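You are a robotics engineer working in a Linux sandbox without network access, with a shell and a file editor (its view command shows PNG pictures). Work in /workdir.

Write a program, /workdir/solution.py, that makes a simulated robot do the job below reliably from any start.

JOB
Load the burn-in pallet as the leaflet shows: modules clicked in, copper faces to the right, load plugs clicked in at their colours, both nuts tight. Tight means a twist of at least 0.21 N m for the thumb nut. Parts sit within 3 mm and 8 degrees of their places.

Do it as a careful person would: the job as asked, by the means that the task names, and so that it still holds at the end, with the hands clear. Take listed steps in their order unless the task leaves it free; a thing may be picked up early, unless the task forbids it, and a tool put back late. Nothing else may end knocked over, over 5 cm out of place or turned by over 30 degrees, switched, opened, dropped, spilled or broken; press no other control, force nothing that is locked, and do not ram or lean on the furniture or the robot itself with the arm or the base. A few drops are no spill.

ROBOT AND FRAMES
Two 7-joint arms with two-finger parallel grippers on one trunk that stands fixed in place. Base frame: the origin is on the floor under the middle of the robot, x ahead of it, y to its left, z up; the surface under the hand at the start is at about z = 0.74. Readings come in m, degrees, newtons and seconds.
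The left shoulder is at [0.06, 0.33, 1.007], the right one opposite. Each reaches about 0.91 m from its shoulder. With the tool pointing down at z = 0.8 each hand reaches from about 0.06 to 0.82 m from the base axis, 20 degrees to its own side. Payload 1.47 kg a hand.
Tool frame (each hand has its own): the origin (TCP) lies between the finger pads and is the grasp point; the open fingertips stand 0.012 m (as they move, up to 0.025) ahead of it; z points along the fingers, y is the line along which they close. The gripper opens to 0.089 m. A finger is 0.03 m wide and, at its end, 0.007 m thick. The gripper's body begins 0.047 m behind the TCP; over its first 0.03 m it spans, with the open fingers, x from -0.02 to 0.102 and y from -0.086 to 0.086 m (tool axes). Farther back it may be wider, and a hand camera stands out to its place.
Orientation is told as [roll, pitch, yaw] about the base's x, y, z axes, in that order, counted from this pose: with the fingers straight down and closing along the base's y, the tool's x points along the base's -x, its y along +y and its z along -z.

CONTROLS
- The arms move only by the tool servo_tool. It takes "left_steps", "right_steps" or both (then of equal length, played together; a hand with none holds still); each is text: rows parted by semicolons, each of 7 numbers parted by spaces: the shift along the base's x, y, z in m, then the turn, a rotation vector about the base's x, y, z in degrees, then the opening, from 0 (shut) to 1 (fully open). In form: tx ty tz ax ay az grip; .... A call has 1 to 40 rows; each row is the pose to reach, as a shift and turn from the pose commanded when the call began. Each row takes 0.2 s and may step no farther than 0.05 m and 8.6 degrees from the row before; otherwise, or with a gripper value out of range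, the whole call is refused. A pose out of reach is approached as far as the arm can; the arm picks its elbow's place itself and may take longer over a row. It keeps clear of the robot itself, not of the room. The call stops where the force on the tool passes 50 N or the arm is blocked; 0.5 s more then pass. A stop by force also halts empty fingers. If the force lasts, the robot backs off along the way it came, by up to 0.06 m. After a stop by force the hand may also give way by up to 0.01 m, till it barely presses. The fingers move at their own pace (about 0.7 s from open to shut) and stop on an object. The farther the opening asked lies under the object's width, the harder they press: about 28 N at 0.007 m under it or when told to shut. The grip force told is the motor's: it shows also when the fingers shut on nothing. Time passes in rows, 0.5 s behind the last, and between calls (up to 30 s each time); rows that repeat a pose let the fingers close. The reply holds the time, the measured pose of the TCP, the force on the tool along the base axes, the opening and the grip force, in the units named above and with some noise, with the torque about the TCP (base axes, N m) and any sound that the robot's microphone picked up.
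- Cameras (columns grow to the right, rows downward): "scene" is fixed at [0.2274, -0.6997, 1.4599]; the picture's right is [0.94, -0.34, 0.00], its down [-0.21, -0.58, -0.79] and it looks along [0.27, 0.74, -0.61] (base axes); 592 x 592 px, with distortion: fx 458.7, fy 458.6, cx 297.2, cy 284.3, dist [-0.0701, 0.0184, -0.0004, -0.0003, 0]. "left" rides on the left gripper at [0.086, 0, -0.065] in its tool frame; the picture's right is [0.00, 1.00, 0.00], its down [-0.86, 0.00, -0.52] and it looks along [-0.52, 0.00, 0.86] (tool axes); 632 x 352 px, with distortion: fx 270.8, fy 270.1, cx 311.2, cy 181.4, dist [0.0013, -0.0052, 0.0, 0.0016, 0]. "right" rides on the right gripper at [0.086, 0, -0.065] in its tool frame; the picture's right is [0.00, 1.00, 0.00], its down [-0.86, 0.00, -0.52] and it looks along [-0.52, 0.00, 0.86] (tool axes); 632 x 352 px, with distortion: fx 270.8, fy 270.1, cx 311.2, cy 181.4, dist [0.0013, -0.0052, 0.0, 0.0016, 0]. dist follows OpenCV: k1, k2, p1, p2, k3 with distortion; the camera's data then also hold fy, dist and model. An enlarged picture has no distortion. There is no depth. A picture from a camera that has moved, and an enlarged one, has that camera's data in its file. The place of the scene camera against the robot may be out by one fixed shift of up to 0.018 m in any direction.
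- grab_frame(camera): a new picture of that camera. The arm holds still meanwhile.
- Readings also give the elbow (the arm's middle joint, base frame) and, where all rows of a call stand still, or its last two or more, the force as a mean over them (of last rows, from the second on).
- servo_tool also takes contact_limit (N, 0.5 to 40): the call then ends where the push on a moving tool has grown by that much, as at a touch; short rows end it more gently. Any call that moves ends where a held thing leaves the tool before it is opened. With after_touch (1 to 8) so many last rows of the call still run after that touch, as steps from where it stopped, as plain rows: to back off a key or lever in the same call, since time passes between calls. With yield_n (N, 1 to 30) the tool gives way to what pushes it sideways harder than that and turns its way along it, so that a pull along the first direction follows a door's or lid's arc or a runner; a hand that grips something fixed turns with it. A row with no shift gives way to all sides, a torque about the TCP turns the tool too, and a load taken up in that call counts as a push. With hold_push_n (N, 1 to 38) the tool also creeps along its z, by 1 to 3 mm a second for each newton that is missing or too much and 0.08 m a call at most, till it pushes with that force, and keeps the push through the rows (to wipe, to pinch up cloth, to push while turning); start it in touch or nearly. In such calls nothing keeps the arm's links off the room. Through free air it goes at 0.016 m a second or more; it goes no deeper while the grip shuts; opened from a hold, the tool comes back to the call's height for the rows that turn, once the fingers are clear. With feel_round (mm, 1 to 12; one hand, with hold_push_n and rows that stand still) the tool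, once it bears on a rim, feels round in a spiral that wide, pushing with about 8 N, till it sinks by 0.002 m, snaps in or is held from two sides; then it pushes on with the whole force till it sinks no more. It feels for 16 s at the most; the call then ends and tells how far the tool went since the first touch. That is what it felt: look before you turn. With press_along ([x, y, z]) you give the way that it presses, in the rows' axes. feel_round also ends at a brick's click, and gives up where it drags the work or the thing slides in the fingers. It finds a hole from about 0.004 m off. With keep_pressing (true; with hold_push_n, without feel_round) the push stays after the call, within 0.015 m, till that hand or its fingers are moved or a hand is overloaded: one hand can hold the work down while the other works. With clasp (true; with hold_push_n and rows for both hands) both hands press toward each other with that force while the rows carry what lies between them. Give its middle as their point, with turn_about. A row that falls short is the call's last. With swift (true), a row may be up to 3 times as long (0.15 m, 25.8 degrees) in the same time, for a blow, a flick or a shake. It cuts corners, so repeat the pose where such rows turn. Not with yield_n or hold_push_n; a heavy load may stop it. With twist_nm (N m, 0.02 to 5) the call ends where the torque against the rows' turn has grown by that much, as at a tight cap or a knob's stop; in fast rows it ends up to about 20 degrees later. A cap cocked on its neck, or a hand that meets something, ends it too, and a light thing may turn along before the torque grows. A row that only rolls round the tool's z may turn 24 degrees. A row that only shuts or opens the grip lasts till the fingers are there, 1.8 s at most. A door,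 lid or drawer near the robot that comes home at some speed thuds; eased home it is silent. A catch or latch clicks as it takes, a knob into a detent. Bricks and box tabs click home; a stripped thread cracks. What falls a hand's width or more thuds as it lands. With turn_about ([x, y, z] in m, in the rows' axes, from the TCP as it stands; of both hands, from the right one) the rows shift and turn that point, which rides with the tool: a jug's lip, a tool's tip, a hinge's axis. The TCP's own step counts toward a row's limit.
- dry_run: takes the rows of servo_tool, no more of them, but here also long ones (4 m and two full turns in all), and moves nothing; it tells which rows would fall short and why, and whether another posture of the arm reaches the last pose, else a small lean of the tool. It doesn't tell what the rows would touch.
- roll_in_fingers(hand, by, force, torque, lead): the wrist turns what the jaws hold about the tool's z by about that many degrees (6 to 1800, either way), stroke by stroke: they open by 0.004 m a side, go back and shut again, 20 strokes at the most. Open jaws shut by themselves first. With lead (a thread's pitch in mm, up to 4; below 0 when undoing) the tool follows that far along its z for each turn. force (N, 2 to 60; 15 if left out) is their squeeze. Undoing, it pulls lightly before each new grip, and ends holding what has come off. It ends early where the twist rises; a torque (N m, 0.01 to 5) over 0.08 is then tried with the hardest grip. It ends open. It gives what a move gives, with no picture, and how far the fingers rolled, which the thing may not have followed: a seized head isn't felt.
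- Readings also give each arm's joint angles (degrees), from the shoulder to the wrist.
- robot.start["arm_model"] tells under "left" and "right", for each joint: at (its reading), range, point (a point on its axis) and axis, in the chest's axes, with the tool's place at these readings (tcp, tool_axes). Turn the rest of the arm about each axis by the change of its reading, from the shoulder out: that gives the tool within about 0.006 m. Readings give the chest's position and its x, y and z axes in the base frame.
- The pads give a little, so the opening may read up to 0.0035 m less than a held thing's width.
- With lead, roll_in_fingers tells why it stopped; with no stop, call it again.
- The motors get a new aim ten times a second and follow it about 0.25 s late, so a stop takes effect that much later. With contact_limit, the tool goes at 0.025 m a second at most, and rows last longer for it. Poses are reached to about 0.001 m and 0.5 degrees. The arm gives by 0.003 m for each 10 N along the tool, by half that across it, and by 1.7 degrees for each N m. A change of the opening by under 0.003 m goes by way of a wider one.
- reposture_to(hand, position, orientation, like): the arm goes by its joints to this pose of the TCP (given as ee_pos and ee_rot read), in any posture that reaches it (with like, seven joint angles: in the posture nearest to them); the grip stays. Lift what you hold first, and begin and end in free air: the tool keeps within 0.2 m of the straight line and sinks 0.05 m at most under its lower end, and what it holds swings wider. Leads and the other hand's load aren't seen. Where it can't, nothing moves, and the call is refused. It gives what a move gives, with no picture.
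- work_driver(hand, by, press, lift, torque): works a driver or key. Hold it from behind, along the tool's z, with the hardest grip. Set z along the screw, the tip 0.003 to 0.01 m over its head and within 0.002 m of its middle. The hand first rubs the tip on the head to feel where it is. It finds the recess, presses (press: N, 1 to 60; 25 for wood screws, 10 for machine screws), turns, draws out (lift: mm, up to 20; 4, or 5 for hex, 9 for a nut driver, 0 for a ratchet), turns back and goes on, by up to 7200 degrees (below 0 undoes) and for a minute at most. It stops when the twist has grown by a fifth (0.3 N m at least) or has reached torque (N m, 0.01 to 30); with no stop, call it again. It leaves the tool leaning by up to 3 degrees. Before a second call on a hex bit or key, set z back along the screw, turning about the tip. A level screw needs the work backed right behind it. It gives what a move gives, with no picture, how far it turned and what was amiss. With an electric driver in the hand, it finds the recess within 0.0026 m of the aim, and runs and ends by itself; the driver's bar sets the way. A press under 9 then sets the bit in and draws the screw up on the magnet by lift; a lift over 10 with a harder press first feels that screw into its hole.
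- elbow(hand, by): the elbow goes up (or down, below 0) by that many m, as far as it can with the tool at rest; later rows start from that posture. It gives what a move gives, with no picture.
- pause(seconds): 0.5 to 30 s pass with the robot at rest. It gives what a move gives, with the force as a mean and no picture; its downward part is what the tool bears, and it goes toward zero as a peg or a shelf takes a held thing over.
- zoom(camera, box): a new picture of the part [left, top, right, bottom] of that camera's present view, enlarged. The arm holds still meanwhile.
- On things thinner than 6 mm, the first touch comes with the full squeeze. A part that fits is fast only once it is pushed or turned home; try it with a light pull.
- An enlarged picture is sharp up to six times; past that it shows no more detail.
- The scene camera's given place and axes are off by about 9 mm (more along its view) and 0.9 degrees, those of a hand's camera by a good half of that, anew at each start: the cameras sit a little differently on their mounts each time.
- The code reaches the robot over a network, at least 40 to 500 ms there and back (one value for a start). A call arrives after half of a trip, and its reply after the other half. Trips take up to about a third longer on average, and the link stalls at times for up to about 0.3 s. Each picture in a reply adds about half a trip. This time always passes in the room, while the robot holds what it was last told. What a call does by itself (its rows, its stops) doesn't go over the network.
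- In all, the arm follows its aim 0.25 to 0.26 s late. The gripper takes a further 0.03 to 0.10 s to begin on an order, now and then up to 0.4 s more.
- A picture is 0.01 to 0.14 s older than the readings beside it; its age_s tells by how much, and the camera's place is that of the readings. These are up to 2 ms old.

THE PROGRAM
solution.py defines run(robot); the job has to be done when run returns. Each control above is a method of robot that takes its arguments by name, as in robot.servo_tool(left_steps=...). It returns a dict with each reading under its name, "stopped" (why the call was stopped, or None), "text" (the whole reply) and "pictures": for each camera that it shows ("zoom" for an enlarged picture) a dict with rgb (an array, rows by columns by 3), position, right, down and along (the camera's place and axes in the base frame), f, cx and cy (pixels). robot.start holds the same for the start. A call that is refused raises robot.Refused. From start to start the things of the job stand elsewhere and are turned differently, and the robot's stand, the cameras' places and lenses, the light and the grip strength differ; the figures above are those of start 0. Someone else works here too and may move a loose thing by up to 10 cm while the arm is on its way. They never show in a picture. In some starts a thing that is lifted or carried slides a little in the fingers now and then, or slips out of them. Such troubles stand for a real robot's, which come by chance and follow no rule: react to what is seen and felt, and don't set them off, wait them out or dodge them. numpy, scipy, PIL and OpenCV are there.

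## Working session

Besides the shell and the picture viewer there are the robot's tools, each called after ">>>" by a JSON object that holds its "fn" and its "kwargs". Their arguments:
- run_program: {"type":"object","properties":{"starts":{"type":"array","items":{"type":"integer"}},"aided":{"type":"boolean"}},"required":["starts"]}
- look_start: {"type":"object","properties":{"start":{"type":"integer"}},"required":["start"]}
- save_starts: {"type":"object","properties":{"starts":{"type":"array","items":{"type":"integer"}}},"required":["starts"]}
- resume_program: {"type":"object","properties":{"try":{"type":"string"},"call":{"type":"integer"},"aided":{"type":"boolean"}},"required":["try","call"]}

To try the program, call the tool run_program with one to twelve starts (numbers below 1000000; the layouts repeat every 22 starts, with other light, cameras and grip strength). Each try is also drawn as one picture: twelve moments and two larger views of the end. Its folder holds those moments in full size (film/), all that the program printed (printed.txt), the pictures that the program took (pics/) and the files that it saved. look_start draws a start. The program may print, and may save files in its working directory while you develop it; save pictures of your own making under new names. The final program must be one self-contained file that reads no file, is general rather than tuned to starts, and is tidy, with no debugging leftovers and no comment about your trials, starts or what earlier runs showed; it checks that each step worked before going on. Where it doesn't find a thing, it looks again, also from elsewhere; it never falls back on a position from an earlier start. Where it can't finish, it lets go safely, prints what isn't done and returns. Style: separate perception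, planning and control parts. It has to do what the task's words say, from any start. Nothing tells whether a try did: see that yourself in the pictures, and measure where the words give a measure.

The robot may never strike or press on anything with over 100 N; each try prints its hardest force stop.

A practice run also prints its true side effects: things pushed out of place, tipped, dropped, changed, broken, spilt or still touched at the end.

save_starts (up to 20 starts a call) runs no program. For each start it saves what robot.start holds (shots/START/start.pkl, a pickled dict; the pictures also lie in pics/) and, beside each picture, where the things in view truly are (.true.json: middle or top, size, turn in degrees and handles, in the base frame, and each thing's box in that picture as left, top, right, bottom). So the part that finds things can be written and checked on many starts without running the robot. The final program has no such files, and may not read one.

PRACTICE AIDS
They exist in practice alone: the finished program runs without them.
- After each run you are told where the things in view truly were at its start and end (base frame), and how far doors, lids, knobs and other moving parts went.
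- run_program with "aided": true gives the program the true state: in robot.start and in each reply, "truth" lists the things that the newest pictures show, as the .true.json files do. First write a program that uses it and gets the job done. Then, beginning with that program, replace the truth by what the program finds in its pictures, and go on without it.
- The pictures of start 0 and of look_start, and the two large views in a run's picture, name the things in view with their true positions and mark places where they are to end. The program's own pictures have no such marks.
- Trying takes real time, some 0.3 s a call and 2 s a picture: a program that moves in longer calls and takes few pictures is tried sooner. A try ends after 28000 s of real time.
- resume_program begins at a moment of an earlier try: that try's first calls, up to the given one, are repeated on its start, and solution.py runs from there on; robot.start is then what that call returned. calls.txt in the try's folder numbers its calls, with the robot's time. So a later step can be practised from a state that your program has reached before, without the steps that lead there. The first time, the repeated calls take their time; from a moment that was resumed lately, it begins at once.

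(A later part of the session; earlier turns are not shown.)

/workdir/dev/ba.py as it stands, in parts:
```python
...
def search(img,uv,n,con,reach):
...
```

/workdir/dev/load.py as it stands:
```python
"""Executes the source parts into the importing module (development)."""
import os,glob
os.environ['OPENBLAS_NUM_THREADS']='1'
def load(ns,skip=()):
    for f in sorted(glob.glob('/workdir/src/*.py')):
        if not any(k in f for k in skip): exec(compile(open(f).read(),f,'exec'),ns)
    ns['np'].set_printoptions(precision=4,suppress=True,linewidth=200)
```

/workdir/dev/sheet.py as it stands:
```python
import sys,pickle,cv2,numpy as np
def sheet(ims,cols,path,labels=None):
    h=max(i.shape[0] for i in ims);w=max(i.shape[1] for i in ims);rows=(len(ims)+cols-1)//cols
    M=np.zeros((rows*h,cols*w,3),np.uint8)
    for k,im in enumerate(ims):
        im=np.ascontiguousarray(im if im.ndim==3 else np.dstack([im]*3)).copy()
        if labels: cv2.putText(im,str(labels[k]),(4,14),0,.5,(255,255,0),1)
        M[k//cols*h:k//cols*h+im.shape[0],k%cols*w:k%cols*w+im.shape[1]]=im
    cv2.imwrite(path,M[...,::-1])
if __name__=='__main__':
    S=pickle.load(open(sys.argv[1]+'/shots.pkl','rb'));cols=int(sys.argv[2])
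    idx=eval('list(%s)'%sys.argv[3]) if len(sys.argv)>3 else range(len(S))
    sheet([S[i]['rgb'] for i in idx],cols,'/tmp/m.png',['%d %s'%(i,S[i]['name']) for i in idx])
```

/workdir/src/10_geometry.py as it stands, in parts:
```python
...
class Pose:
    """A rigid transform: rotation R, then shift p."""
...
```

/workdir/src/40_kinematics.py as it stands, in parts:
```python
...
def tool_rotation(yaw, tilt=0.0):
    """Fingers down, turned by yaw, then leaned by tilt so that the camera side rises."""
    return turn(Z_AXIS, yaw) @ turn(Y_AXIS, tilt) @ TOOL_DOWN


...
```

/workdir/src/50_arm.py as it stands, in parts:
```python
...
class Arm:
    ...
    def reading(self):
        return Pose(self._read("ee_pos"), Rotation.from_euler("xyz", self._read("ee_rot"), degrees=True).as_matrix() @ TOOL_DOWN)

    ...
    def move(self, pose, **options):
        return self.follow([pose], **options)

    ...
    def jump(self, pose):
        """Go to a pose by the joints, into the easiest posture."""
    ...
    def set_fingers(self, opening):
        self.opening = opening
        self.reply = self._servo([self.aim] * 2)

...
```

View /tmp/m.png

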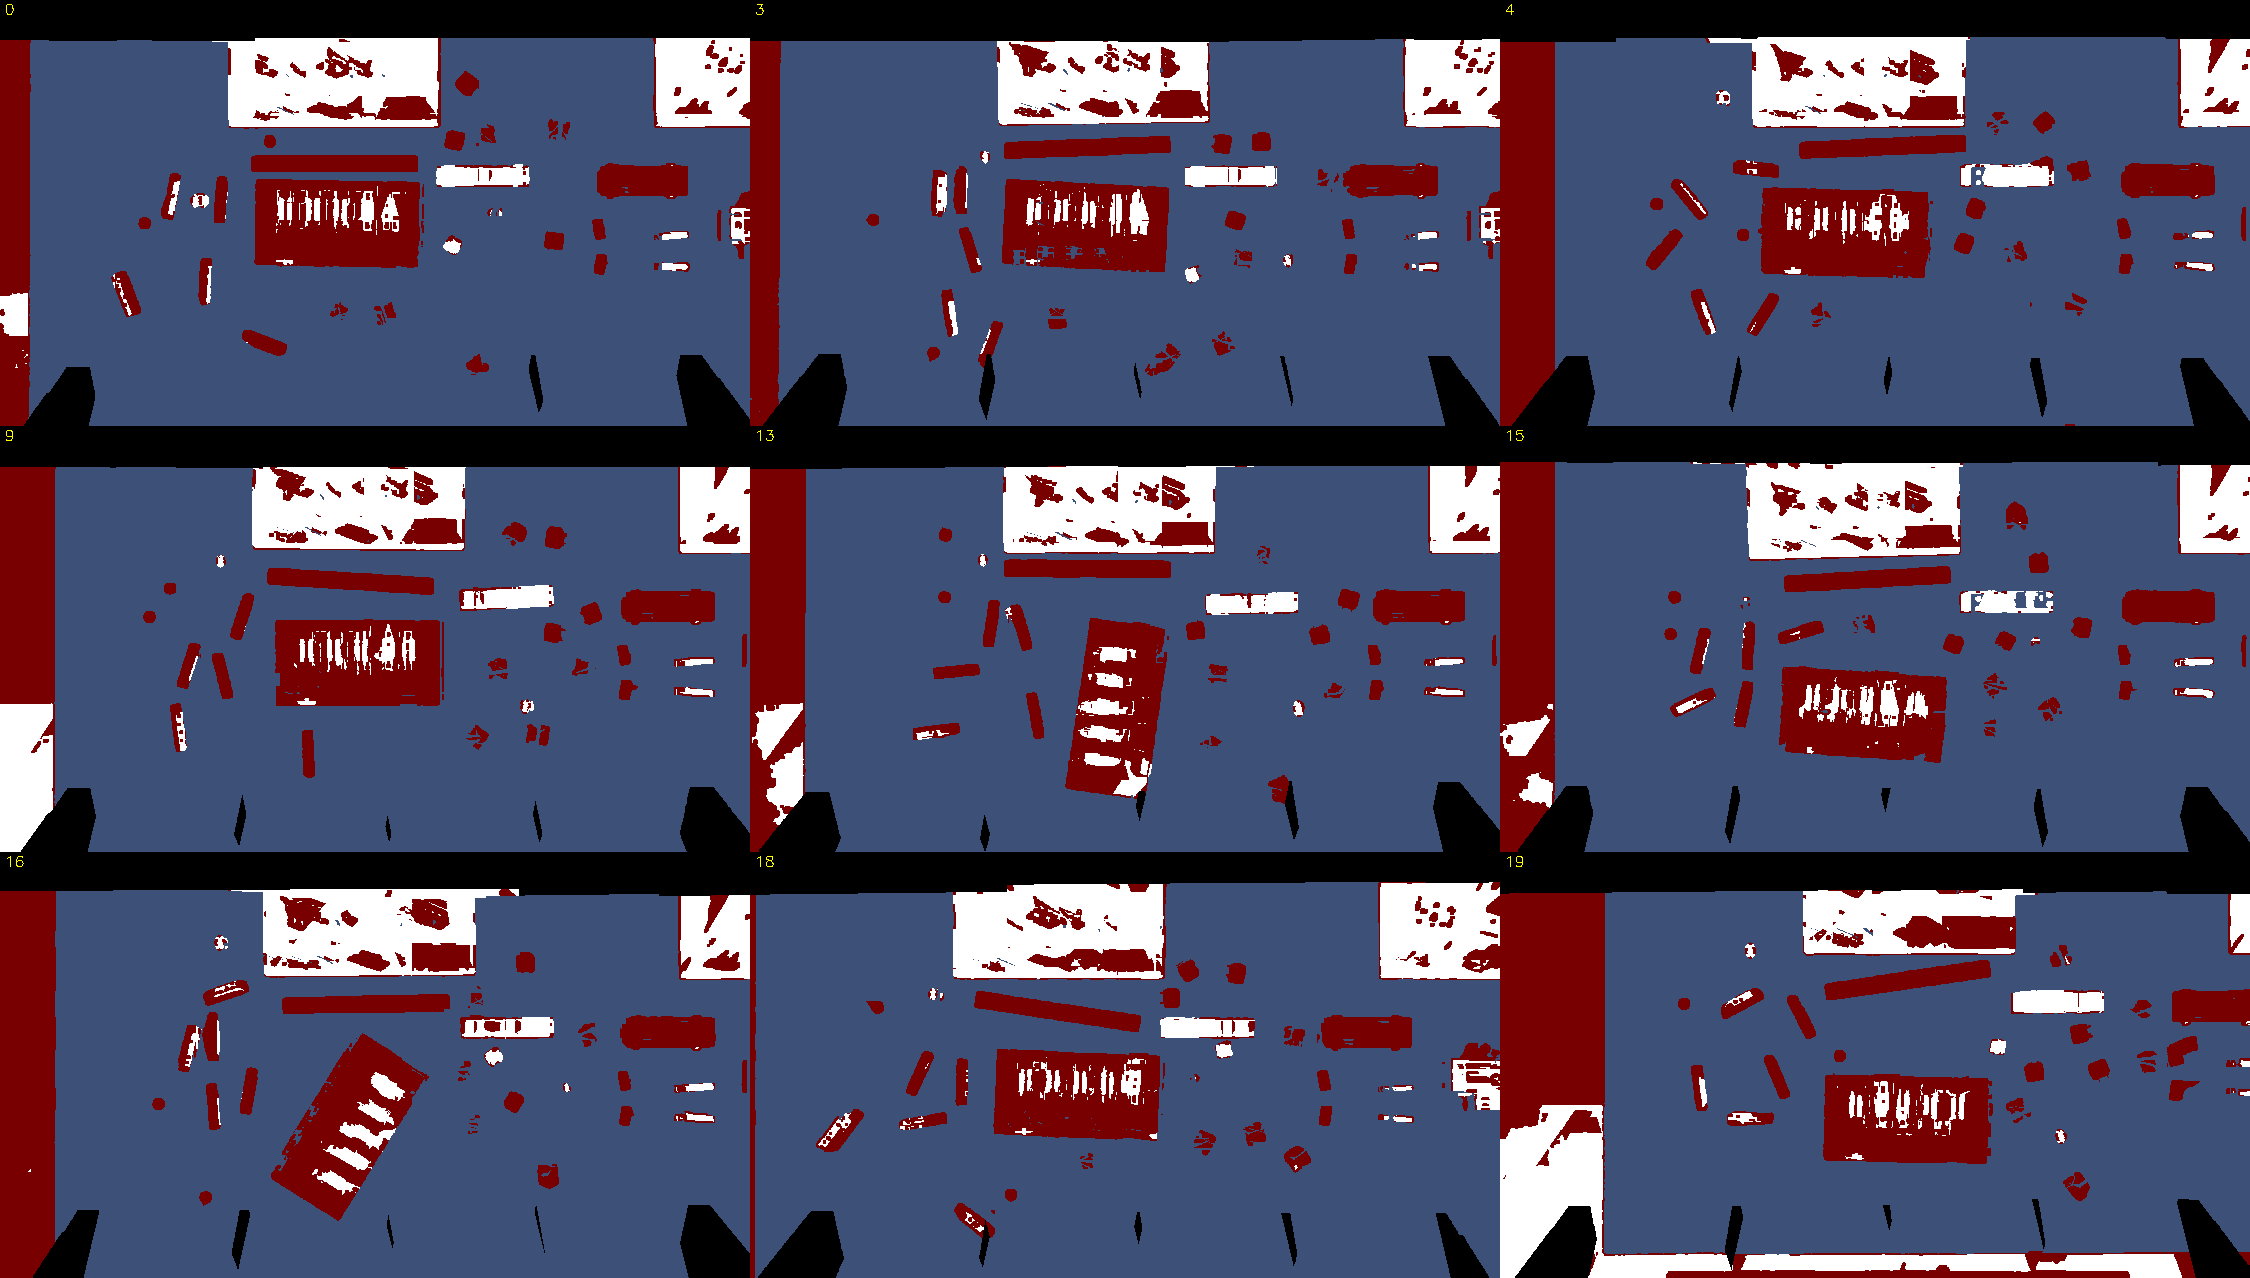

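```bash
cd /workdir; grep -n False runs/01[123]*/log.txt | cut -c1-220; echo; cat runs/011_start2/log.txt | cut -c1-200; grep -n -i -E "reach|stopp|block" runs/011_start2/calls.txt | head; head -30 runs/011_start2/calls.txt | cut -c1-200
```

```text
runs/011_start2/log.txt:6:left False [0.4109 0.17   0.9903] [ 26.3 -30.3   2.3 148.3 -12.   44.6  35.7] [ 20. -31.   8. 147.  -7.  46.  32.] [0.23]
runs/011_start2/log.txt:7:left False [ 0.5556 -0.0016  0.9156] [ 30.9  11.3   2.7 123.8  -1.9  14.3   1.4] [ 34.  12.   0. 125.  -0.  13.  -0.] [0.02]
runs/011_start4/log.txt:3:left False [0.6991 0.47   0.9806] [-15.6  16.1   1.7 105.8  14.2  28.7 -24.8] [-34.  18.  22. 106.   2.  28. -16.] [0.05]
runs/011_start4/log.txt:4:left False [0.6991 0.17   0.9806] [ 16.8  18.8  -1.5 102.6 -15.3  29.3  27. ] [ 24.  18.  -9. 104. -11.  29.  24.] [0.06]
runs/011_start4/log.txt:5:left False [0.5491 0.17   0.9806] [ 20.1  -9.   -0.8 135.8 -24.1  25.2  38.6] [-29. -13.  48. 136.  -3.  24.  24.] [0.11]
runs/011_start4/log.txt:7:left False [0.548  0.1208 0.9156] [ 30.4   1.7  -6.9 137.7  -1.6   9.9   1.7] [ 23.   1.   0. 139.  -0.   9.  -0.] [0.03]
runs/011_start4/log.txt:22:right False [ 0.3  -0.55  1.06] [  7.4 -39.9 -35.7 129.3 -22.   85.2  15.3] [-44. -30.   1. 130.   0.  80.  -8.] [0.36]
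runs/012_start16/log.txt:3:left False [0.6991 0.47   0.9806] [-15.8  16.4   2.3 105.   13.   29.1 -23.6] [-34.  18.  22. 106.   2.  28. -16.] [0.05]
runs/012_start16/log.txt:4:left False [0.6991 0.17   0.9806] [ 15.8  18.4  -0.6 103.2 -15.7  29.   27.1] [ 24.  18.  -9. 104. -11.  29.  24.] [0.06]
runs/012_start16/log.txt:5:left False [0.5491 0.17   0.9806] [ 19.5  -8.6   0.4 135.9 -24.5  25.2  39.7] [-29. -13.  48. 136.  -3.  24.  24.] [0.11]

left True [0.4109 0.47   0.9903] [-25.8 -32.8   0.6 149.   12.2  46.2 -32.6] [-11. -33. -13. 149.   1.  45. -24.] [0.24]
left True [0.5491 0.47   0.9806] [-18.6  -9.6   0.9 136.1  21.9  25.7 -35. ] [ 18. -12. -35. 137.   7.  23. -24.] [0.1]
left True [0.6991 0.47   0.9806] [-15.5  16.6   2.1 105.4  13.5  28.3 -23.9] [-34.  18.  22. 106.   2.  28. -16.] [0.05]
left True [0.6991 0.17   0.9806] [ 16.4  17.   -1.4 104.4 -15.3  29.3  26.6] [ 24.  18.  -9. 104. -11.  29.  24.] [0.06]
left True [0.5491 0.17   0.9806] [ 20.2  -8.1  -0.3 134.4 -23.7  26.2  38.6] [-29. -13.  48. 136.  -3.  24.  24.] [0.11]
left False [0.4109 0.17   0.9903] [ 26.3 -30.3   2.3 148.3 -12.   44.6  35.7] [ 20. -31.   8. 147.  -7.  46.  32.] [0.23]
left False [ 0.5556 -0.0016  0.9156] [ 30.9  11.3   2.7 123.8  -1.9  14.3   1.4] [ 34.  12.   0. 125.  -0.  13.  -0.] [0.02]
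left True [0.6158 0.0039 0.926 ] [ 40.   37.  -11.6  73.3   2.2  69.3  76.1] [32. 36. -0. 74. -5. 69. 80.] [0.06]
left True [ 0.596  -0.0287  0.8951] [31.5 51.6  4.8 50.6 -3.6 88.   1.7] [34. 51.  0. 51. -0. 88. -0.] [0.58]
left True [ 0.5734 -0.0594  0.926 ] [ 20.7  38.2  22.2  72.8  -9.1  70.1 -72.4] [ 35.  36.   0.  74.   5.  69. -80.] [0.06]
left True [0.3  0.55 1.06] [-28.1 -30.9 -11.2 129.6  -5.6  80.7  -2. ] [-44. -30.   1. 130.   0.  80.  -8.] [0.36]
right True [ 0.4109 -0.42    0.9903] [-23.5 -37.4   5.7 152.   13.4  46.9 -26.2] [ -8. -37.  -8. 152.   1.  46. -16.] [0.27]
right True [ 0.5491 -0.42    0.9806] [-19.1 -11.9   7.9 139.4  18.4  23.1 -26.1] [  9. -13. -20. 140.   5.  22. -16.] [0.1]
right True [ 0.6991 -0.42    0.9806] [-17.   15.6   8.7 107.6   5.1  26.6 -13.2] [-30.  16.  23. 109.  -2.  26.  -8.] [0.05]
right True [ 0.6991 -0.12    0.9806] [ 15.7  20.3   5.1  99.3 -22.2  33.2  35.8] [ 41.  22. -24. 100.  -4.  31.  24.] [0.06]
right True [ 0.5491 -0.12    0.9806] [ 19.2  -5.1   6.5 131.  -27.   28.3  46.9] [-42. -12.  66. 131.  -6.  26.  32.] [0.1]
right True [ 0.4109 -0.12    0.9903] [ 26.8 -25.1   8.4 143.1 -10.8  45.3  41.4] [ 24. -25.  11. 142.  -9.  46.  40.] [0.2]
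right True [ 0.5542 -0.0441  0.9156] [ 26.9   7.6   3.1 129.9  -1.9  11.6   1.7] [ 30.   8.   0. 130.   0.  11.   0.] [0.02]
right True [0.5757 0.0123 0.926 ] [ 18.9  31.1  17.2  83.1  -4.3  65.8 -74.7] [ 31.  30.   1.  83.   5.  66. -80.] [0.06]
right True [ 0.6275 -0.0017  0.8951] [29.7 57.4  0.7 40.6 -0.4 92.1  0.3] [30. 57.  0. 42.  0. 92.  0.] [1.03]
right True [ 0.6139 -0.0536  0.926 ] [ 39.9  30.9 -15.4  83.1   3.3  65.6  75.4] [29. 30. -1. 83. -5. 66. 80.] [0.06]
right True [ 0.3  -0.55  1.06] [ 16.8 -44.4 -40.7 128.2 -27.2  88.4  21. ] [-44. -30.   1. 130.   0.  80.  -8.] [0.36]
1797883943.4353604 1797884061.473434
1 3.6 s reposture_to
2 6.9 s reposture_to
3 8.9 s servo_tool
4 10.1 s pause
5 10.2 s zoom
6 11.7 s servo_tool
7 12.8 s pause
8 12.9 s zoom
9 15.1 s servo_tool
10 16.2 s pause
11 16.4 s zoom
12 19.2 s servo_tool
13 20.3 s pause
14 20.4 s zoom
15 22.6 s servo_tool
16 23.8 s pause
17 23.9 s zoom
18 25.4 s servo_tool
19 26.6 s pause
20 26.7 s zoom
21 28.8 s servo_tool
22 29.9 s pause
23 30.0 s zoom
24 33.6 s servo_tool
25 34.8 s pause
26 34.9 s zoom
27 38.7 s servo_tool
28 39.8 s pause
29 39.9 s zoom
30 43.0 s servo_tool
```

```bash
cd /workdir; python3 - <<'E'
import pickle,numpy as np,re
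np.set_printoptions(precision=1,suppress=True,linewidth=200)
for run,n in (('011_start2',2),('011_start4',4),('012_start16',16),('011_start3',3)):
    S=pickle.load(open('data/shots%d.pkl'%n,'rb'));L=[l for l in open('runs/%s/log.txt'%run) if l[0] in 'lr'];L=L[:10]+L[11:21]
    print(run)
    for s,l in list(zip(S,L))[:20 if n==4 else 10]:
        p=np.array(re.search(r'\[(.*?)\]',l).group(1).split(),float);r=s['reading'];h=s['cam']
        print('  ',l.split()[:2],(np.array(r[h+'_ee_pos'])-p)*1e3,r[h+'_ee_rot'],r.get('stops so far'),r.get(h+'_mean force'))
E
```

```text
011_start2
   ['left', 'True'] [-0.5 -3.2  0.2] [0.0, 20.2, 179.9] None [0.2, 0.23, 0.05]
   ['left', 'True'] [-0.8  0.4  2. ] [0.3, 30.9, -179.8] None [-0.31, -0.02, -0.37]
   ['left', 'True'] [0.1 1.5 0.8] [-0.1, 31.1, 179.9] None [-0.11, 0.15, 0.21]
   ['left', 'True'] [-1.3  3.   2.3] [-0.1, 31.1, 179.9] None [0.25, 0.14, -0.19]
   ['left', 'True'] [ 1.7 -0.2  2.7] [-0.1, 31.1, 179.9] None [0.0, 0.06, 0.1]
   ['left', 'False'] [-0.1 -0.4 -5.3] [0.0, 20.2, -180.0] None [0.08, -0.11, -0.4]
   ['left', 'False'] [0.  0.9 5.6] [-0.1, 30.6, 146.2] None [-0.02, -0.09, -0.24]
   ['left', 'True'] [ 0.2 -1.4 -1.7] [0.0, 5.0, -133.9] None [0.25, -0.11, 0.0]
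   ['left', 'True'] [-0.3  0.1 -0.5] [-0.1, -10.2, 146.4] None [-0.25, -0.25, -0.32]
   ['left', 'True'] [ 0.8 -0.8  0.2] [0.1, 5.0, 66.2] None [0.09, 0.02, -0.14]
011_start4
   ['left', 'True'] [-0.5 -0.4  1. ] [0.2, 19.9, -179.9] None [-0.08, 0.1, 0.3]
   ['left', 'True'] [ 0.8 -0.9 -1. ] [0.1, 30.9, 179.9] None [0.17, -0.3, 0.12]
   ['left', 'False'] [-3.6  4.2  1.6] [0.1, 30.9, 179.9] None [0.02, -0.22, 0.05]
   ['left', 'False'] [ 5.7 -2.5 -2.2] [0.1, 31.0, -179.9] None [-0.19, -0.29, -0.14]
   ['left', 'False'] [-1.3  4.8  0.4] [-0.1, 31.1, 180.0] None [-0.05, -0.05, -0.15]
   ['left', 'True'] [-0.9 -3.3  0.8] [0.0, 19.9, 180.0] None [-0.03, -0.1, -0.06]
   ['left', 'False'] [ 1.9 -4.4  0.5] [-0.4, 30.9, 156.7] None [0.24, -0.28, -0.24]
   ['left', 'True'] [-1.2 -0.7 -0.2] [0.2, 5.0, -123.0] None [-0.03, -0.12, -0.03]
   ['left', 'True'] [-0.7  1.4 -0.8] [-0.1, -10.1, 157.0] None [-0.05, -0.27, 0.11]
   ['left', 'True'] [-0.8  0.8 -1. ] [0.0, 5.1, 76.9] None [0.18, 0.18, 0.18]
   ['right', 'True'] [-2.2  0.  -0.1] [-0.2, 20.0, 180.0] None [-0.06, -0.05, -0.09]
   ['right', 'True'] [ 0.1 -1.3  2.4] [0.2, 30.9, -179.8] None [0.2, -0.25, -0.13]
   ['right', 'True'] [-0.4 -0.5 -1.1] [0.2, 30.9, -179.8] None [0.2, 0.05, -0.03]
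   ['right', 'True'] [ 1.   1.5 -0.4] [-0.1, 31.1, 179.9] None [-0.11, -0.05, 0.02]
   ['right', 'True'] [ 0.4 -0.8  2.2] [-0.1, 31.1, 179.9] None [-0.55, -0.08, 0.16]
   ['right', 'True'] [2.6 0.8 0.6] [-0.1, 20.0, 180.0] None [-0.18, -0.02, -0.2]
   ['right', 'True'] [ 0.2 -0.5  1.8] [-0.1, 31.2, -140.5] None [0.08, -0.05, 0.18]
   ['right', 'True'] [-0.5 -0.4  0. ] [-0.3, 5.1, -60.4] None [-0.01, -0.02, -0.13]
   ['right', 'True'] [-0.7 -0.8  0.1] [-0.1, -10.2, -140.2] None [0.01, 0.12, -0.09]
   ['right', 'True'] [-1.  -0.4  0.2] [0.2, 5.0, 139.6] None [0.14, -0.01, 0.07]
012_start16
   ['left', 'True'] [-0.6 -2.1 -1.4] [0.0, 20.0, -179.8] None [-0.01, -0.03, 0.1]
   ['left', 'True'] [-0.9  0.9  0.6] [-0.2, 30.8, 179.8] None [-0.13, -0.05, -0.37]
   ['left', 'False'] [-0.6  1.3  4. ] [-0.2, 30.8, 179.8] None [-0.22, 0.22, -0.18]
   ['left', 'False'] [ 4.1 -0.4 -1.8] [0.2, 31.2, -179.9] None [0.01, -0.07, -0.22]
   ['left', 'False'] [-2.6 -0.4 -3. ] [-0.1, 31.1, 180.0] None [-0.04, -0.1, -0.12]
   ['left', 'True'] [ 3.5 -1.6 -1. ] [0.2, 20.1, -180.0] None [-0.07, -0.22, -0.12]
   ['left', 'True'] [-0.7 -2.5  0.6] [-0.2, 31.0, 152.9] None [-0.06, -0.13, 0.02]
   ['left', 'True'] [-1.8  1.4  0.8] [0.1, 4.9, -127.3] None [0.04, 0.07, -0.18]
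   ['left', 'True'] [-1.1  0.5 -0.4] [-0.1, -10.1, 152.7] None [-0.33, 0.19, 0.0]
   ['left', 'True'] [-0.1 -0.9 -0.4] [0.2, 4.8, 72.9] None [-0.09, -0.09, 0.14]
011_start3
   ['left', 'True'] [-1.2 -0.1 -0.3] [0.2, 19.9, -179.8] None [-0.01, -0.07, 0.19]
   ['left', 'True'] [ 0.7 -1.4 -0.3] [-0.3, 30.8, 179.9] None [-0.19, 0.18, 0.2]
   ['left', 'True'] [-0.2  0.4  1.3] [0.1, 31.2, -179.8] None [-0.01, 0.07, -0.06]
   ['left', 'True'] [ 1.   0.4 -1.4] [0.1, 31.3, -179.8] None [0.07, 0.1, -0.04]
   ['left', 'True'] [-0.1 -0.9  0.9] [-0.1, 31.0, -180.0] None [-0.16, 0.04, -0.24]
   ['left', 'True'] [-1.6  0.2 -0.2] [0.3, 20.1, -179.9] None [-0.08, 0.06, -0.13]
   ['left', 'True'] [ 0.9  1.6 -1.2] [0.0, 31.1, 159.1] None [-0.4, 0.1, 0.13]
   ['left', 'True'] [ 0.1 -0.4  0.5] [-0.1, 4.9, -120.8] None [-0.1, 0.31, -0.02]
   ['left', 'True'] [-0.1  0.5 -0.1] [0.1, -9.9, 159.2] None [0.06, -0.35, -0.21]
   ['left', 'True'] [-0.2 -0.2 -0.3] [0.0, 4.7, 79.1] None [0.1, 0.09, 0.39]
```

```bash
cd /workdir; cp solution.py dev/survey_run.py; cat > solution.py <<'E'
import sys,time,pickle; sys.path.insert(0,'/workdir/dev')
from load import load
load(globals())
def run(robot):
    log=open('log.txt','w'); rng=np.random.default_rng(1); shots=[]
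    a=Arm(robot,'left'); b=Arm(robot,'right')
    b.jump(Pose((.30,-.55,1.06),tool_rotation(145,0)))
    c=np.array([.55,.33,.98]); a.jump(Pose(c,tool_rotation(180,0))); cmd=c.copy()
    def go(d,n,tag,grip=1,hold=0,**kw):
        nonlocal cmd
        rows=[[*(d*min(1,i/n)),0,0,0,grip] for i in range(1,n+1+hold)]
        r=robot.servo_tool(left_steps=';'.join(' '.join('%.6f'%v for v in x) for x in rows),**kw); cmd=cmd+d
        print(tag,(d*1e3).round(1),n,'err',((np.array(r['left_ee_pos'])-cmd)*1e3).round(1),r['left_ee_rot'],r['stopped'],r['time_s'],file=log,flush=True)
    print('jump',(a.reading.p-c)*1e3,file=log)
    for k in range(5):
        t=c+np.array([(.12,.15,0),(-.12,-.1,0),(.1,-.15,0),(-.1,.15,0),(0,0,0)][k]); d=t-cmd
        go(d,int(np.linalg.norm(d)/.046)+1,'long')
        go(np.zeros(3),2,'zero')
        go(np.array([0,0,-.03]),1,'down30')
        go(np.array([0,0,-.01]),2,'down10')
        go(np.array([0.002,0,0]),1,'x2')
        go(np.array([0,0.002,0]),1,'y2')
        go(np.array([0,0,-.01]),2,'down10 cl',contact_limit=10)
        go(np.array([0,0,-.003]),1,'down3')
        go(np.array([0,0,.053]),2,'up')
    for w in (0,.3):
        R=tool_rotation(180,20);a.aim=a.reading;a.opening=w*.089;a.move(Pose(np.array([.45,.3,1.08])-R@NOMINAL_CAMERA.p,R));a.set_fingers(w*.089)
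        p=dict(robot.zoom(camera='left',box=list(WHOLE_PICTURE))['pictures']['zoom']);p.update(name='w',width=a.width);shots.append(p)
    pickle.dump(shots,open('shots.pkl','wb'))
E
```

```text
(no output)
```

>>> {"fn": "run_program", "kwargs": {"starts": [4,16], "aided": true}}

```text
start 4: the program ran to its end; ended at 71 s after 53 calls; force stops 0; side effects: none; picture: runs/014_start4/film.png
truly, at the start (base frame, m): burn-in pallet middle [0.585, 0.105, 0.793], turned -91.0 degrees; locking bar middle [0.756, 0.033, 0.746], turned -88.0 degrees; heat sink middle [0.444, -0.356, 0.767], turned 65.0 degrees; heat sink middle [0.421, 0.163, 0.767], turned -146.0 degrees; heat sink middle [0.543, -0.23, 0.767], turned 20.0 degrees; heat sink middle [0.705, -0.36, 0.767], turned -161.0 degrees; heat sink middle [0.798, -0.194, 0.767], turned 54.0 degrees; long sleeve middle [0.642, 0.485, 0.773], turned 104.0 degrees; long sleeve middle [0.58, 0.312, 0.773], turned 175.0 degrees; power module middle [0.422, 0.271, 0.761], turned -122.0 degrees; power module middle [0.427, 0.391, 0.761], turned 110.0 degrees; power module middle [0.552, 0.469, 0.761], turned -130.0 degrees; power module middle [0.71, 0.286, 0.761], turned -6.0 degrees; power module middle [0.651, 0.419, 0.761], turned -51.0 degrees; white load plug middle [0.698, -0.177, 0.768], turned 0.0 degrees; yellow load plug middle [0.567, -0.123, 0.748], turned -22.0 degrees
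truly, at the end (base frame, m): burn-in pallet middle [0.585, 0.105, 0.793], turned -91.0 degrees; locking bar middle [0.756, 0.033, 0.746], turned -88.0 degrees; heat sink middle [0.444, -0.356, 0.767], turned 65.0 degrees; heat sink middle [0.421, 0.163, 0.767], turned -146.0 degrees; heat sink middle [0.543, -0.23, 0.767], turned 20.0 degrees; heat sink middle [0.705, -0.36, 0.767], turned -161.0 degrees; heat sink middle [0.798, -0.194, 0.767], turned 54.0 degrees; long sleeve middle [0.642, 0.485, 0.773], turned 104.0 degrees; long sleeve middle [0.58, 0.312, 0.773], turned 175.0 degrees; power module middle [0.422, 0.271, 0.761], turned -122.0 degrees; power module middle [0.427, 0.391, 0.761], turned 110.0 degrees; power module middle [0.552, 0.469, 0.761], turned -130.0 degrees; power module middle [0.71, 0.286, 0.761], turned -6.0 degrees; power module middle [0.651, 0.419, 0.761], turned -51.0 degrees; white load plug middle [0.698, -0.177, 0.768], turned 0.0 degrees; yellow load plug middle [0.567, -0.123, 0.748], turned -22.0 degrees

start 16: the program ran to its end; ended at 62 s after 53 calls; force stops 0; side effects: none; picture: runs/014_start16/film.png
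truly, at the start (base frame, m): burn-in pallet middle [0.502, 0.102, 0.793], turned 148.0 degrees; locking bar middle [0.745, 0.068, 0.746], turned -89.0 degrees; heat sink middle [0.502, -0.144, 0.767], turned -161.0 degrees; heat sink middle [0.408, -0.298, 0.767], turned 94.0 degrees; heat sink middle [0.683, -0.377, 0.767], turned -141.0 degrees; heat sink middle [0.757, -0.152, 0.767], turned -176.0 degrees; heat sink middle [0.608, -0.127, 0.767], turned -157.0 degrees; long sleeve middle [0.36, 0.388, 0.773], turned 173.0 degrees; long sleeve middle [0.547, 0.482, 0.773], turned 90.0 degrees; power module middle [0.572, 0.301, 0.761], turned -100.0 degrees; power module middle [0.541, 0.373, 0.761], turned -86.0 degrees; power module middle [0.657, 0.423, 0.761], turned 78.0 degrees; power module middle [0.767, 0.346, 0.761], turned -162.0 degrees; power module middle [0.679, 0.373, 0.761], turned -89.0 degrees; white load plug middle [0.636, -0.191, 0.748], turned 123.0 degrees; yellow load plug middle [0.555, -0.222, 0.748], turned -32.0 degrees
truly, at the end (base frame, m): burn-in pallet middle [0.502, 0.102, 0.793], turned 148.0 degrees; locking bar middle [0.745, 0.068, 0.746], turned -89.0 degrees; heat sink middle [0.502, -0.144, 0.767], turned -161.0 degrees; heat sink middle [0.408, -0.298, 0.767], turned 94.0 degrees; heat sink middle [0.683, -0.377, 0.767], turned -141.0 degrees; heat sink middle [0.757, -0.152, 0.767], turned -176.0 degrees; heat sink middle [0.608, -0.127, 0.767], turned -157.0 degrees; long sleeve middle [0.36, 0.388, 0.773], turned 173.0 degrees; long sleeve middle [0.547, 0.482, 0.773], turned 90.0 degrees; power module middle [0.572, 0.301, 0.761], turned -100.0 degrees; power module middle [0.541, 0.373, 0.761], turned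 -86.0 degrees; power module middle [0.657, 0.423, 0.761], turned 78.0 degrees; power module middle [0.767, 0.346, 0.761], turned -162.0 degrees; power module middle [0.679, 0.373, 0.761], turned -89.0 degrees; white load plug middle [0.636, -0.191, 0.748], turned 123.0 degrees; yellow load plug middle [0.555, -0.222, 0.748], turned -32.0 degrees
```

```bash
cd /workdir; cut -c1-130 runs/014_start4/log.txt; echo; head -20 runs/014_start16/log.txt | cut -c1-130; python3 dev/sheet.py runs/014_start4 2
```

```text
jump [ 0.3  0.2 -0.5]
long [120. 150.   0.] 5 err [-2.6 -1.8  0.3] [0.2, -0.1, -179.9] None 9.0
zero [0. 0. 0.] 2 err [-3.4 -1.8  0.1] [0.1, 0.0, -179.9] None 10.2
down30 [  0.   0. -30.] 1 err [-2.7  1.3  0.3] [0.1, 0.0, -179.9] None 11.9
down10 [  0.   0. -10.] 2 err [-1.3  0.3 -0.4] [0.1, -0.1, -179.9] None 13.9
x2 [2. 0. 0.] 1 err [-1.7  0.8  0. ] [0.1, 0.0, -179.9] None 14.9
y2 [0. 2. 0.] 1 err [-1.6  0.9 -0.3] [0.1, -0.1, -179.9] None 15.9
down10 cl [  0.   0. -10.] 2 err [-0.5  0.3  0.4] [0.1, -0.1, -179.9] None 17.1
down3 [ 0.  0. -3.] 1 err [-0.2  0.4  1.1] [0.1, -0.1, -179.9] None 18.1
up [ 0.  0. 53.] 2 err [-0.6 -0.1 -0.4] [0.0, -0.1, -179.9] None 19.3
long [-242. -252.    0.] 8 err [-1.8  1.2 -3.7] [-0.1, 0.1, -179.9] None 21.7
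zero [0. 0. 0.] 2 err [-1.6  1.2 -3.6] [0.1, 0.0, -179.9] None 22.9
down30 [  0.   0. -30.] 1 err [-0.6  1.  -3.7] [0.0, -0.1, -179.9] None 23.9
down10 [  0.   0. -10.] 2 err [ 0.1  0.8 -2. ] [0.0, -0.1, -179.9] None 25.1
x2 [2. 0. 0.] 1 err [ 0.1  0.6 -1.8] [0.0, -0.1, -179.9] None 26.1
y2 [0. 2. 0.] 1 err [-0.2  1.5 -1. ] [0.1, 0.0, -179.9] None 27.1
down10 cl [  0.   0. -10.] 2 err [-0.8  0.  -0.6] [0.0, -0.1, -179.9] None 28.3
down3 [ 0.  0. -3.] 1 err [-0.7 -0.2  0.2] [0.1, 0.0, -179.9] None 29.3
up [ 0.  0. 53.] 2 err [-1.8  0.5 -0.5] [0.1, 0.0, -179.9] None 30.5
long [218. -52.   0.] 5 err [-2.4 -1.7  3. ] [0.0, -0.1, -179.9] None 32.7
zero [0. 0. 0.] 2 err [-2.7 -1.6  3.1] [0.1, 0.0, -179.9] None 33.8
down30 [  0.   0. -30.] 1 err [-2.  -0.7  2.9] [0.0, -0.1, -179.9] None 35.0
down10 [  0.   0. -10.] 2 err [-1.4  0.1  2.1] [0.1, -0.1, -179.9] None 36.1
x2 [2. 0. 0.] 1 err [-2.   0.2  1.8] [0.0, -0.1, -179.9] None 37.2
y2 [0. 2. 0.] 1 err [-0.8  0.6  1.3] [0.1, -0.1, -179.9] None 38.1
down10 cl [  0.   0. -10.] 2 err [-1.2  1.2  0.5] [0.0, -0.1, -179.9] None 39.3
down3 [ 0.  0. -3.] 1 err [0.  0.4 0.6] [0.1, 0.0, -179.9] None 40.3
up [ 0.  0. 53.] 2 err [-0.4  1.2  0.5] [0.1, 0.0, -179.9] None 41.6
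long [-202.  298.    0.] 8 err [1.9 0.7 2.1] [0.0, 0.0, -179.9] None 44.7
zero [0. 0. 0.] 2 err [0.7 1.6 2.2] [0.1, 0.0, -179.9] None 46.7
down30 [  0.   0. -30.] 1 err [2.4 0.7 1.3] [0.1, -0.1, -179.8] None 47.7
down10 [  0.   0. -10.] 2 err [0.9 0.4 0.5] [0.1, 0.0, -179.9] None 48.8
x2 [2. 0. 0.] 1 err [ 0.4 -1.2  0.2] [0.1, 0.0, -179.9] None 49.8
y2 [0. 2. 0.] 1 err [ 0.3 -1.3  0.4] [0.1, 0.0, -179.9] None 50.8
down10 cl [  0.   0. -10.] 2 err [-0.4 -0.7 -0.4] [0.1, -0.1, -179.9] None 52.0
down3 [ 0.  0. -3.] 1 err [ 0.3 -0.8 -0.5] [0.1, 0.0, -179.9] None 53.0
up [ 0.  0. 53.] 2 err [ 1.6 -0.1  2.5] [0.0, 0.1, -179.9] None 54.2
long [  98. -152.    0.] 4 err [-2.4  2.   1.4] [-0.1, -0.1, -179.8] None 55.8
zero [0. 0. 0.] 2 err [-2.7  1.9  1. ] [0.1, 0.0, -179.9] None 57.0
down30 [  0.   0. -30.] 1 err [-3.4  1.6  0.7] [0.1, -0.1, -179.9] None 58.2
down10 [  0.   0. -10.] 2 err [-0.2  0.3  0.8] [0.1, -0.1, -179.9] None 59.4
x2 [2. 0. 0.] 1 err [-1.  -0.2  0.6] [0.1, -0.1, -179.9] None 60.4
y2 [0. 2. 0.] 1 err [-1.2 -0.2 -0.7] [0.1, -0.1, -179.9] None 61.4
down10 cl [  0.   0. -10.] 2 err [-0.9 -0.6 -0.6] [0.1, -0.1, -179.9] None 62.5
down3 [ 0.  0. -3.] 1 err [-1.  -0.4 -0.7] [0.1, -0.1, -179.9] None 63.6
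up [ 0.  0. 53.] 2 err [-0.7  0.5 -0.4] [0.0, 0.0, -179.9] None 64.8

jump [ 0.2  0.1 -0.3]
long [120. 150.   0.] 5 err [-0.3 -0.5 -1. ] [-0.1, 0.1, 180.0] None 9.4
zero [0. 0. 0.] 2 err [-1.6  0.  -2.6] [-0.1, 0.1, 180.0] None 11.2
down30 [  0.   0. -30.] 1 err [ 1.1 -0.6  0. ] [-0.1, 0.1, 180.0] None 12.7
down10 [  0.   0. -10.] 2 err [ 0.5 -0.6  0.6] [-0.1, 0.1, 180.0] None 13.8
x2 [2. 0. 0.] 1 err [0.  0.  0.4] [-0.1, 0.1, 180.0] None 14.6
y2 [0. 2. 0.] 1 err [ 0.   0.3 -0.7] [-0.1, 0.1, -180.0] None 15.4
down10 cl [  0.   0. -10.] 2 err [ 1.  -0.6  0.9] [-0.1, 0.1, 180.0] None 16.4
down3 [ 0.  0. -3.] 1 err [ 1.2 -0.4  0.2] [-0.1, 0.1, 180.0] None 17.2
up [ 0.  0. 53.] 2 err [0.4 2.2 1.3] [-0.1, 0.1, 180.0] None 18.2
long [-242. -252.    0.] 8 err [-1.4 -1.3 -0.6] [-0.2, 0.3, 180.0] None 20.4
zero [0. 0. 0.] 2 err [-1.1 -1.8 -0.3] [-0.1, 0.1, 180.0] None 22.2
down30 [  0.   0. -30.] 1 err [ 0.7  0.4 -0.7] [-0.1, 0.1, -180.0] None 23.0
down10 [  0.   0. -10.] 2 err [-0.1  0.8 -0.6] [-0.1, 0.1, 180.0] None 24.0
x2 [2. 0. 0.] 1 err [-0.8 -0.1 -0.8] [-0.1, 0.1, 180.0] None 24.8
y2 [0. 2. 0.] 1 err [-0.8  0.5 -1.8] [-0.1, 0.1, -180.0] None 25.6
down10 cl [  0.   0. -10.] 2 err [ 0.5 -0.3 -0.4] [-0.1, 0.1, 180.0] None 26.7
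down3 [ 0.  0. -3.] 1 err [ 0.6 -0.6 -1.2] [-0.1, 0.1, 180.0] None 27.5
up [ 0.  0. 53.] 2 err [ 0.4 -0.4  0.6] [-0.1, 0.3, 180.0] None 28.5
long [218. -52.   0.] 5 err [-1.1  1.4  1. ] [-0.1, 0.0, 180.0] None 30.1
```

View /tmp/m.png

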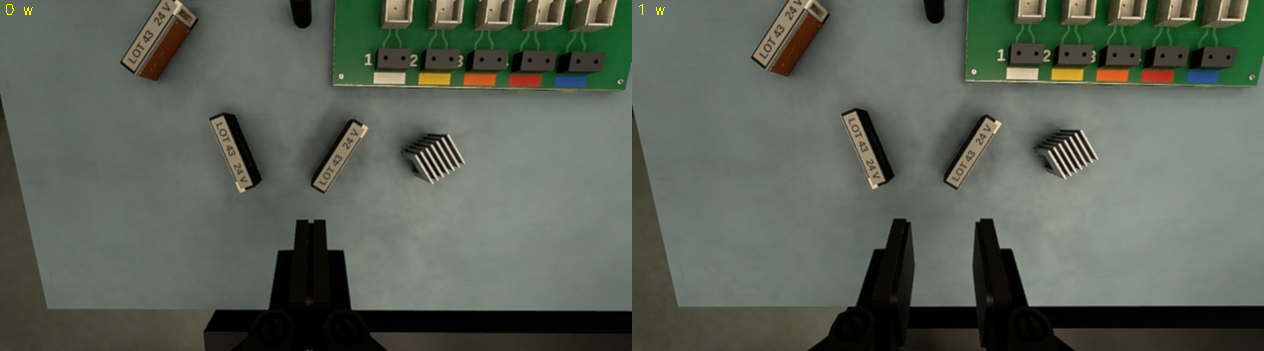

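```bash
cd /workdir; cat > solution.py <<'E'
import sys,time,pickle; sys.path.insert(0,'/workdir/dev')
from load import load
load(globals())
def run(robot):
    log=open('log.txt','w'); rng=np.random.default_rng(1); shots=[]
    a=Arm(robot,'left'); b=Arm(robot,'right')
    b.jump(Pose((.30,-.55,1.06),tool_rotation(145,0)))
    c=np.array([.55,.33,.98]); a.jump(Pose(c,tool_rotation(180,0))); cmd=c.copy()
    def go(d,n,hold=0,**kw):
        nonlocal cmd
        d=np.array(d,float);rows=[[*(d*min(1,i/n)),0,0,0,1] for i in range(1,n+1+hold)]
        r=robot.servo_tool(left_steps=';'.join(' '.join('%.6f'%v for v in x) for x in rows),**kw); cmd=cmd+d
        return (np.array(r['left_ee_pos'])-cmd)*1e3
    def pause(s): return (np.array(robot.pause(seconds=s)['left_ee_pos'])-cmd)*1e3
    def show(tag,E): print(tag,'rms',np.sqrt((np.array(E)**2).mean()).round(2),' '.join('(%.1f %.1f %.1f)'%tuple(e) for e in E),file=log,flush=True)
    def shake(): go((0,.18,0),4);return go((0,-.18,0),4)
    show('pause',[shake()]+[pause(1) for i in range(8)])
    show('zero2',[shake()]+[go((0,0,0),2) for i in range(10)])
    show('zero10',[shake()]+[go((0,0,0),10) for i in range(8)])
    for step in (.0005,.002,.005,.01,.02):
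        show('step %g'%step,[go((0,0,-step*5*(-1)**i),5) for i in range(12)])
    show('cl',[go((0,0,-.01*(-1)**i),5,contact_limit=5) for i in range(12)])
    show('one30 slow',[shake(),go((0,0,-.03),6),go((0,0,.03),6),shake(),go((0,0,-.03),6),go((0,0,.03),6),shake(),go((0,0,-.03),6),go((0,0,.03),6)])
E
```

```text
(no output)
```

>>> {"fn": "run_program", "kwargs": {"starts": [4,3], "aided": true}}

```text
start 4: the program ran to its end; ended at 217 s after 118 calls; force stops 0; side effects: none; picture: runs/015_start4/film.png
truly, at the start (base frame, m): burn-in pallet middle [0.585, 0.105, 0.793], turned -91.0 degrees; locking bar middle [0.756, 0.033, 0.746], turned -88.0 degrees; heat sink middle [0.444, -0.356, 0.767], turned 65.0 degrees; heat sink middle [0.421, 0.163, 0.767], turned -146.0 degrees; heat sink middle [0.543, -0.23, 0.767], turned 20.0 degrees; heat sink middle [0.705, -0.36, 0.767], turned -161.0 degrees; heat sink middle [0.798, -0.194, 0.767], turned 54.0 degrees; long sleeve middle [0.642, 0.485, 0.773], turned 104.0 degrees; long sleeve middle [0.58, 0.312, 0.773], turned 175.0 degrees; power module middle [0.422, 0.271, 0.761], turned -122.0 degrees; power module middle [0.427, 0.391, 0.761], turned 110.0 degrees; power module middle [0.552, 0.469, 0.761], turned -130.0 degrees; power module middle [0.71, 0.286, 0.761], turned -6.0 degrees; power module middle [0.651, 0.419, 0.761], turned -51.0 degrees; white load plug middle [0.698, -0.177, 0.768], turned 0.0 degrees; yellow load plug middle [0.567, -0.123, 0.748], turned -22.0 degrees
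truly, at the end (base frame, m): burn-in pallet middle [0.585, 0.105, 0.793], turned -91.0 degrees; locking bar middle [0.756, 0.033, 0.746], turned -88.0 degrees; heat sink middle [0.444, -0.356, 0.767], turned 65.0 degrees; heat sink middle [0.421, 0.163, 0.767], turned -146.0 degrees; heat sink middle [0.543, -0.23, 0.767], turned 20.0 degrees; heat sink middle [0.705, -0.36, 0.767], turned -161.0 degrees; heat sink middle [0.798, -0.194, 0.767], turned 54.0 degrees; long sleeve middle [0.642, 0.485, 0.773], turned 104.0 degrees; long sleeve middle [0.58, 0.312, 0.773], turned 175.0 degrees; power module middle [0.422, 0.271, 0.761], turned -122.0 degrees; power module middle [0.427, 0.391, 0.761], turned 110.0 degrees; power module middle [0.552, 0.469, 0.761], turned -130.0 degrees; power module middle [0.71, 0.286, 0.761], turned -6.0 degrees; power module middle [0.651, 0.419, 0.761], turned -51.0 degrees; white load plug middle [0.698, -0.177, 0.768], turned 0.0 degrees; yellow load plug middle [0.567, -0.123, 0.748], turned -22.0 degrees

start 3: the program ran to its end; ended at 202 s after 118 calls; force stops 0; side effects: none; picture: runs/015_start3/film.png
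truly, at the start (base frame, m): burn-in pallet middle [0.6, 0.125, 0.793], turned -93.0 degrees; locking bar middle [0.755, 0.124, 0.746], turned -88.0 degrees; heat sink middle [0.532, -0.185, 0.767], turned -100.0 degrees; heat sink middle [0.417, 0.184, 0.767], turned -89.0 degrees; heat sink middle [0.365, -0.146, 0.767], turned -64.0 degrees; heat sink middle [0.689, -0.352, 0.767], turned 158.0 degrees; heat sink middle [0.34, -0.037, 0.767], turned -130.0 degrees; long sleeve middle [0.611, 0.551, 0.773], turned -43.0 degrees; long sleeve middle [0.346, 0.431, 0.773], turned -61.0 degrees; power module middle [0.365, 0.318, 0.761], turned 69.0 degrees; power module middle [0.551, 0.358, 0.761], turned -73.0 degrees; power module middle [0.427, 0.4, 0.761], turned 98.0 degrees; power module middle [0.669, 0.374, 0.761], turned -92.0 degrees; power module middle [0.664, 0.423, 0.761], turned 88.0 degrees; white load plug middle [0.505, -0.09, 0.748], turned -160.0 degrees; yellow load plug middle [0.617, -0.174, 0.748], turned -110.0 degrees
truly, at the end (base frame, m): burn-in pallet middle [0.6, 0.125, 0.793], turned -93.0 degrees; locking bar middle [0.755, 0.124, 0.746], turned -88.0 degrees; heat sink middle [0.532, -0.185, 0.767], turned -100.0 degrees; heat sink middle [0.417, 0.184, 0.767], turned -89.0 degrees; heat sink middle [0.365, -0.146, 0.767], turned -64.0 degrees; heat sink middle [0.689, -0.352, 0.767], turned 158.0 degrees; heat sink middle [0.34, -0.037, 0.767], turned -130.0 degrees; long sleeve middle [0.611, 0.551, 0.773], turned -43.0 degrees; long sleeve middle [0.346, 0.431, 0.773], turned -61.0 degrees; power module middle [0.365, 0.318, 0.761], turned 69.0 degrees; power module middle [0.551, 0.358, 0.761], turned -73.0 degrees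; power module middle [0.427, 0.4, 0.761], turned 98.0 degrees; power module middle [0.669, 0.374, 0.761], turned -92.0 degrees; power module middle [0.664, 0.423, 0.761], turned 88.0 degrees; white load plug middle [0.505, -0.09, 0.748], turned -160.0 degrees; yellow load plug middle [0.617, -0.174, 0.748], turned -110.0 degrees
```

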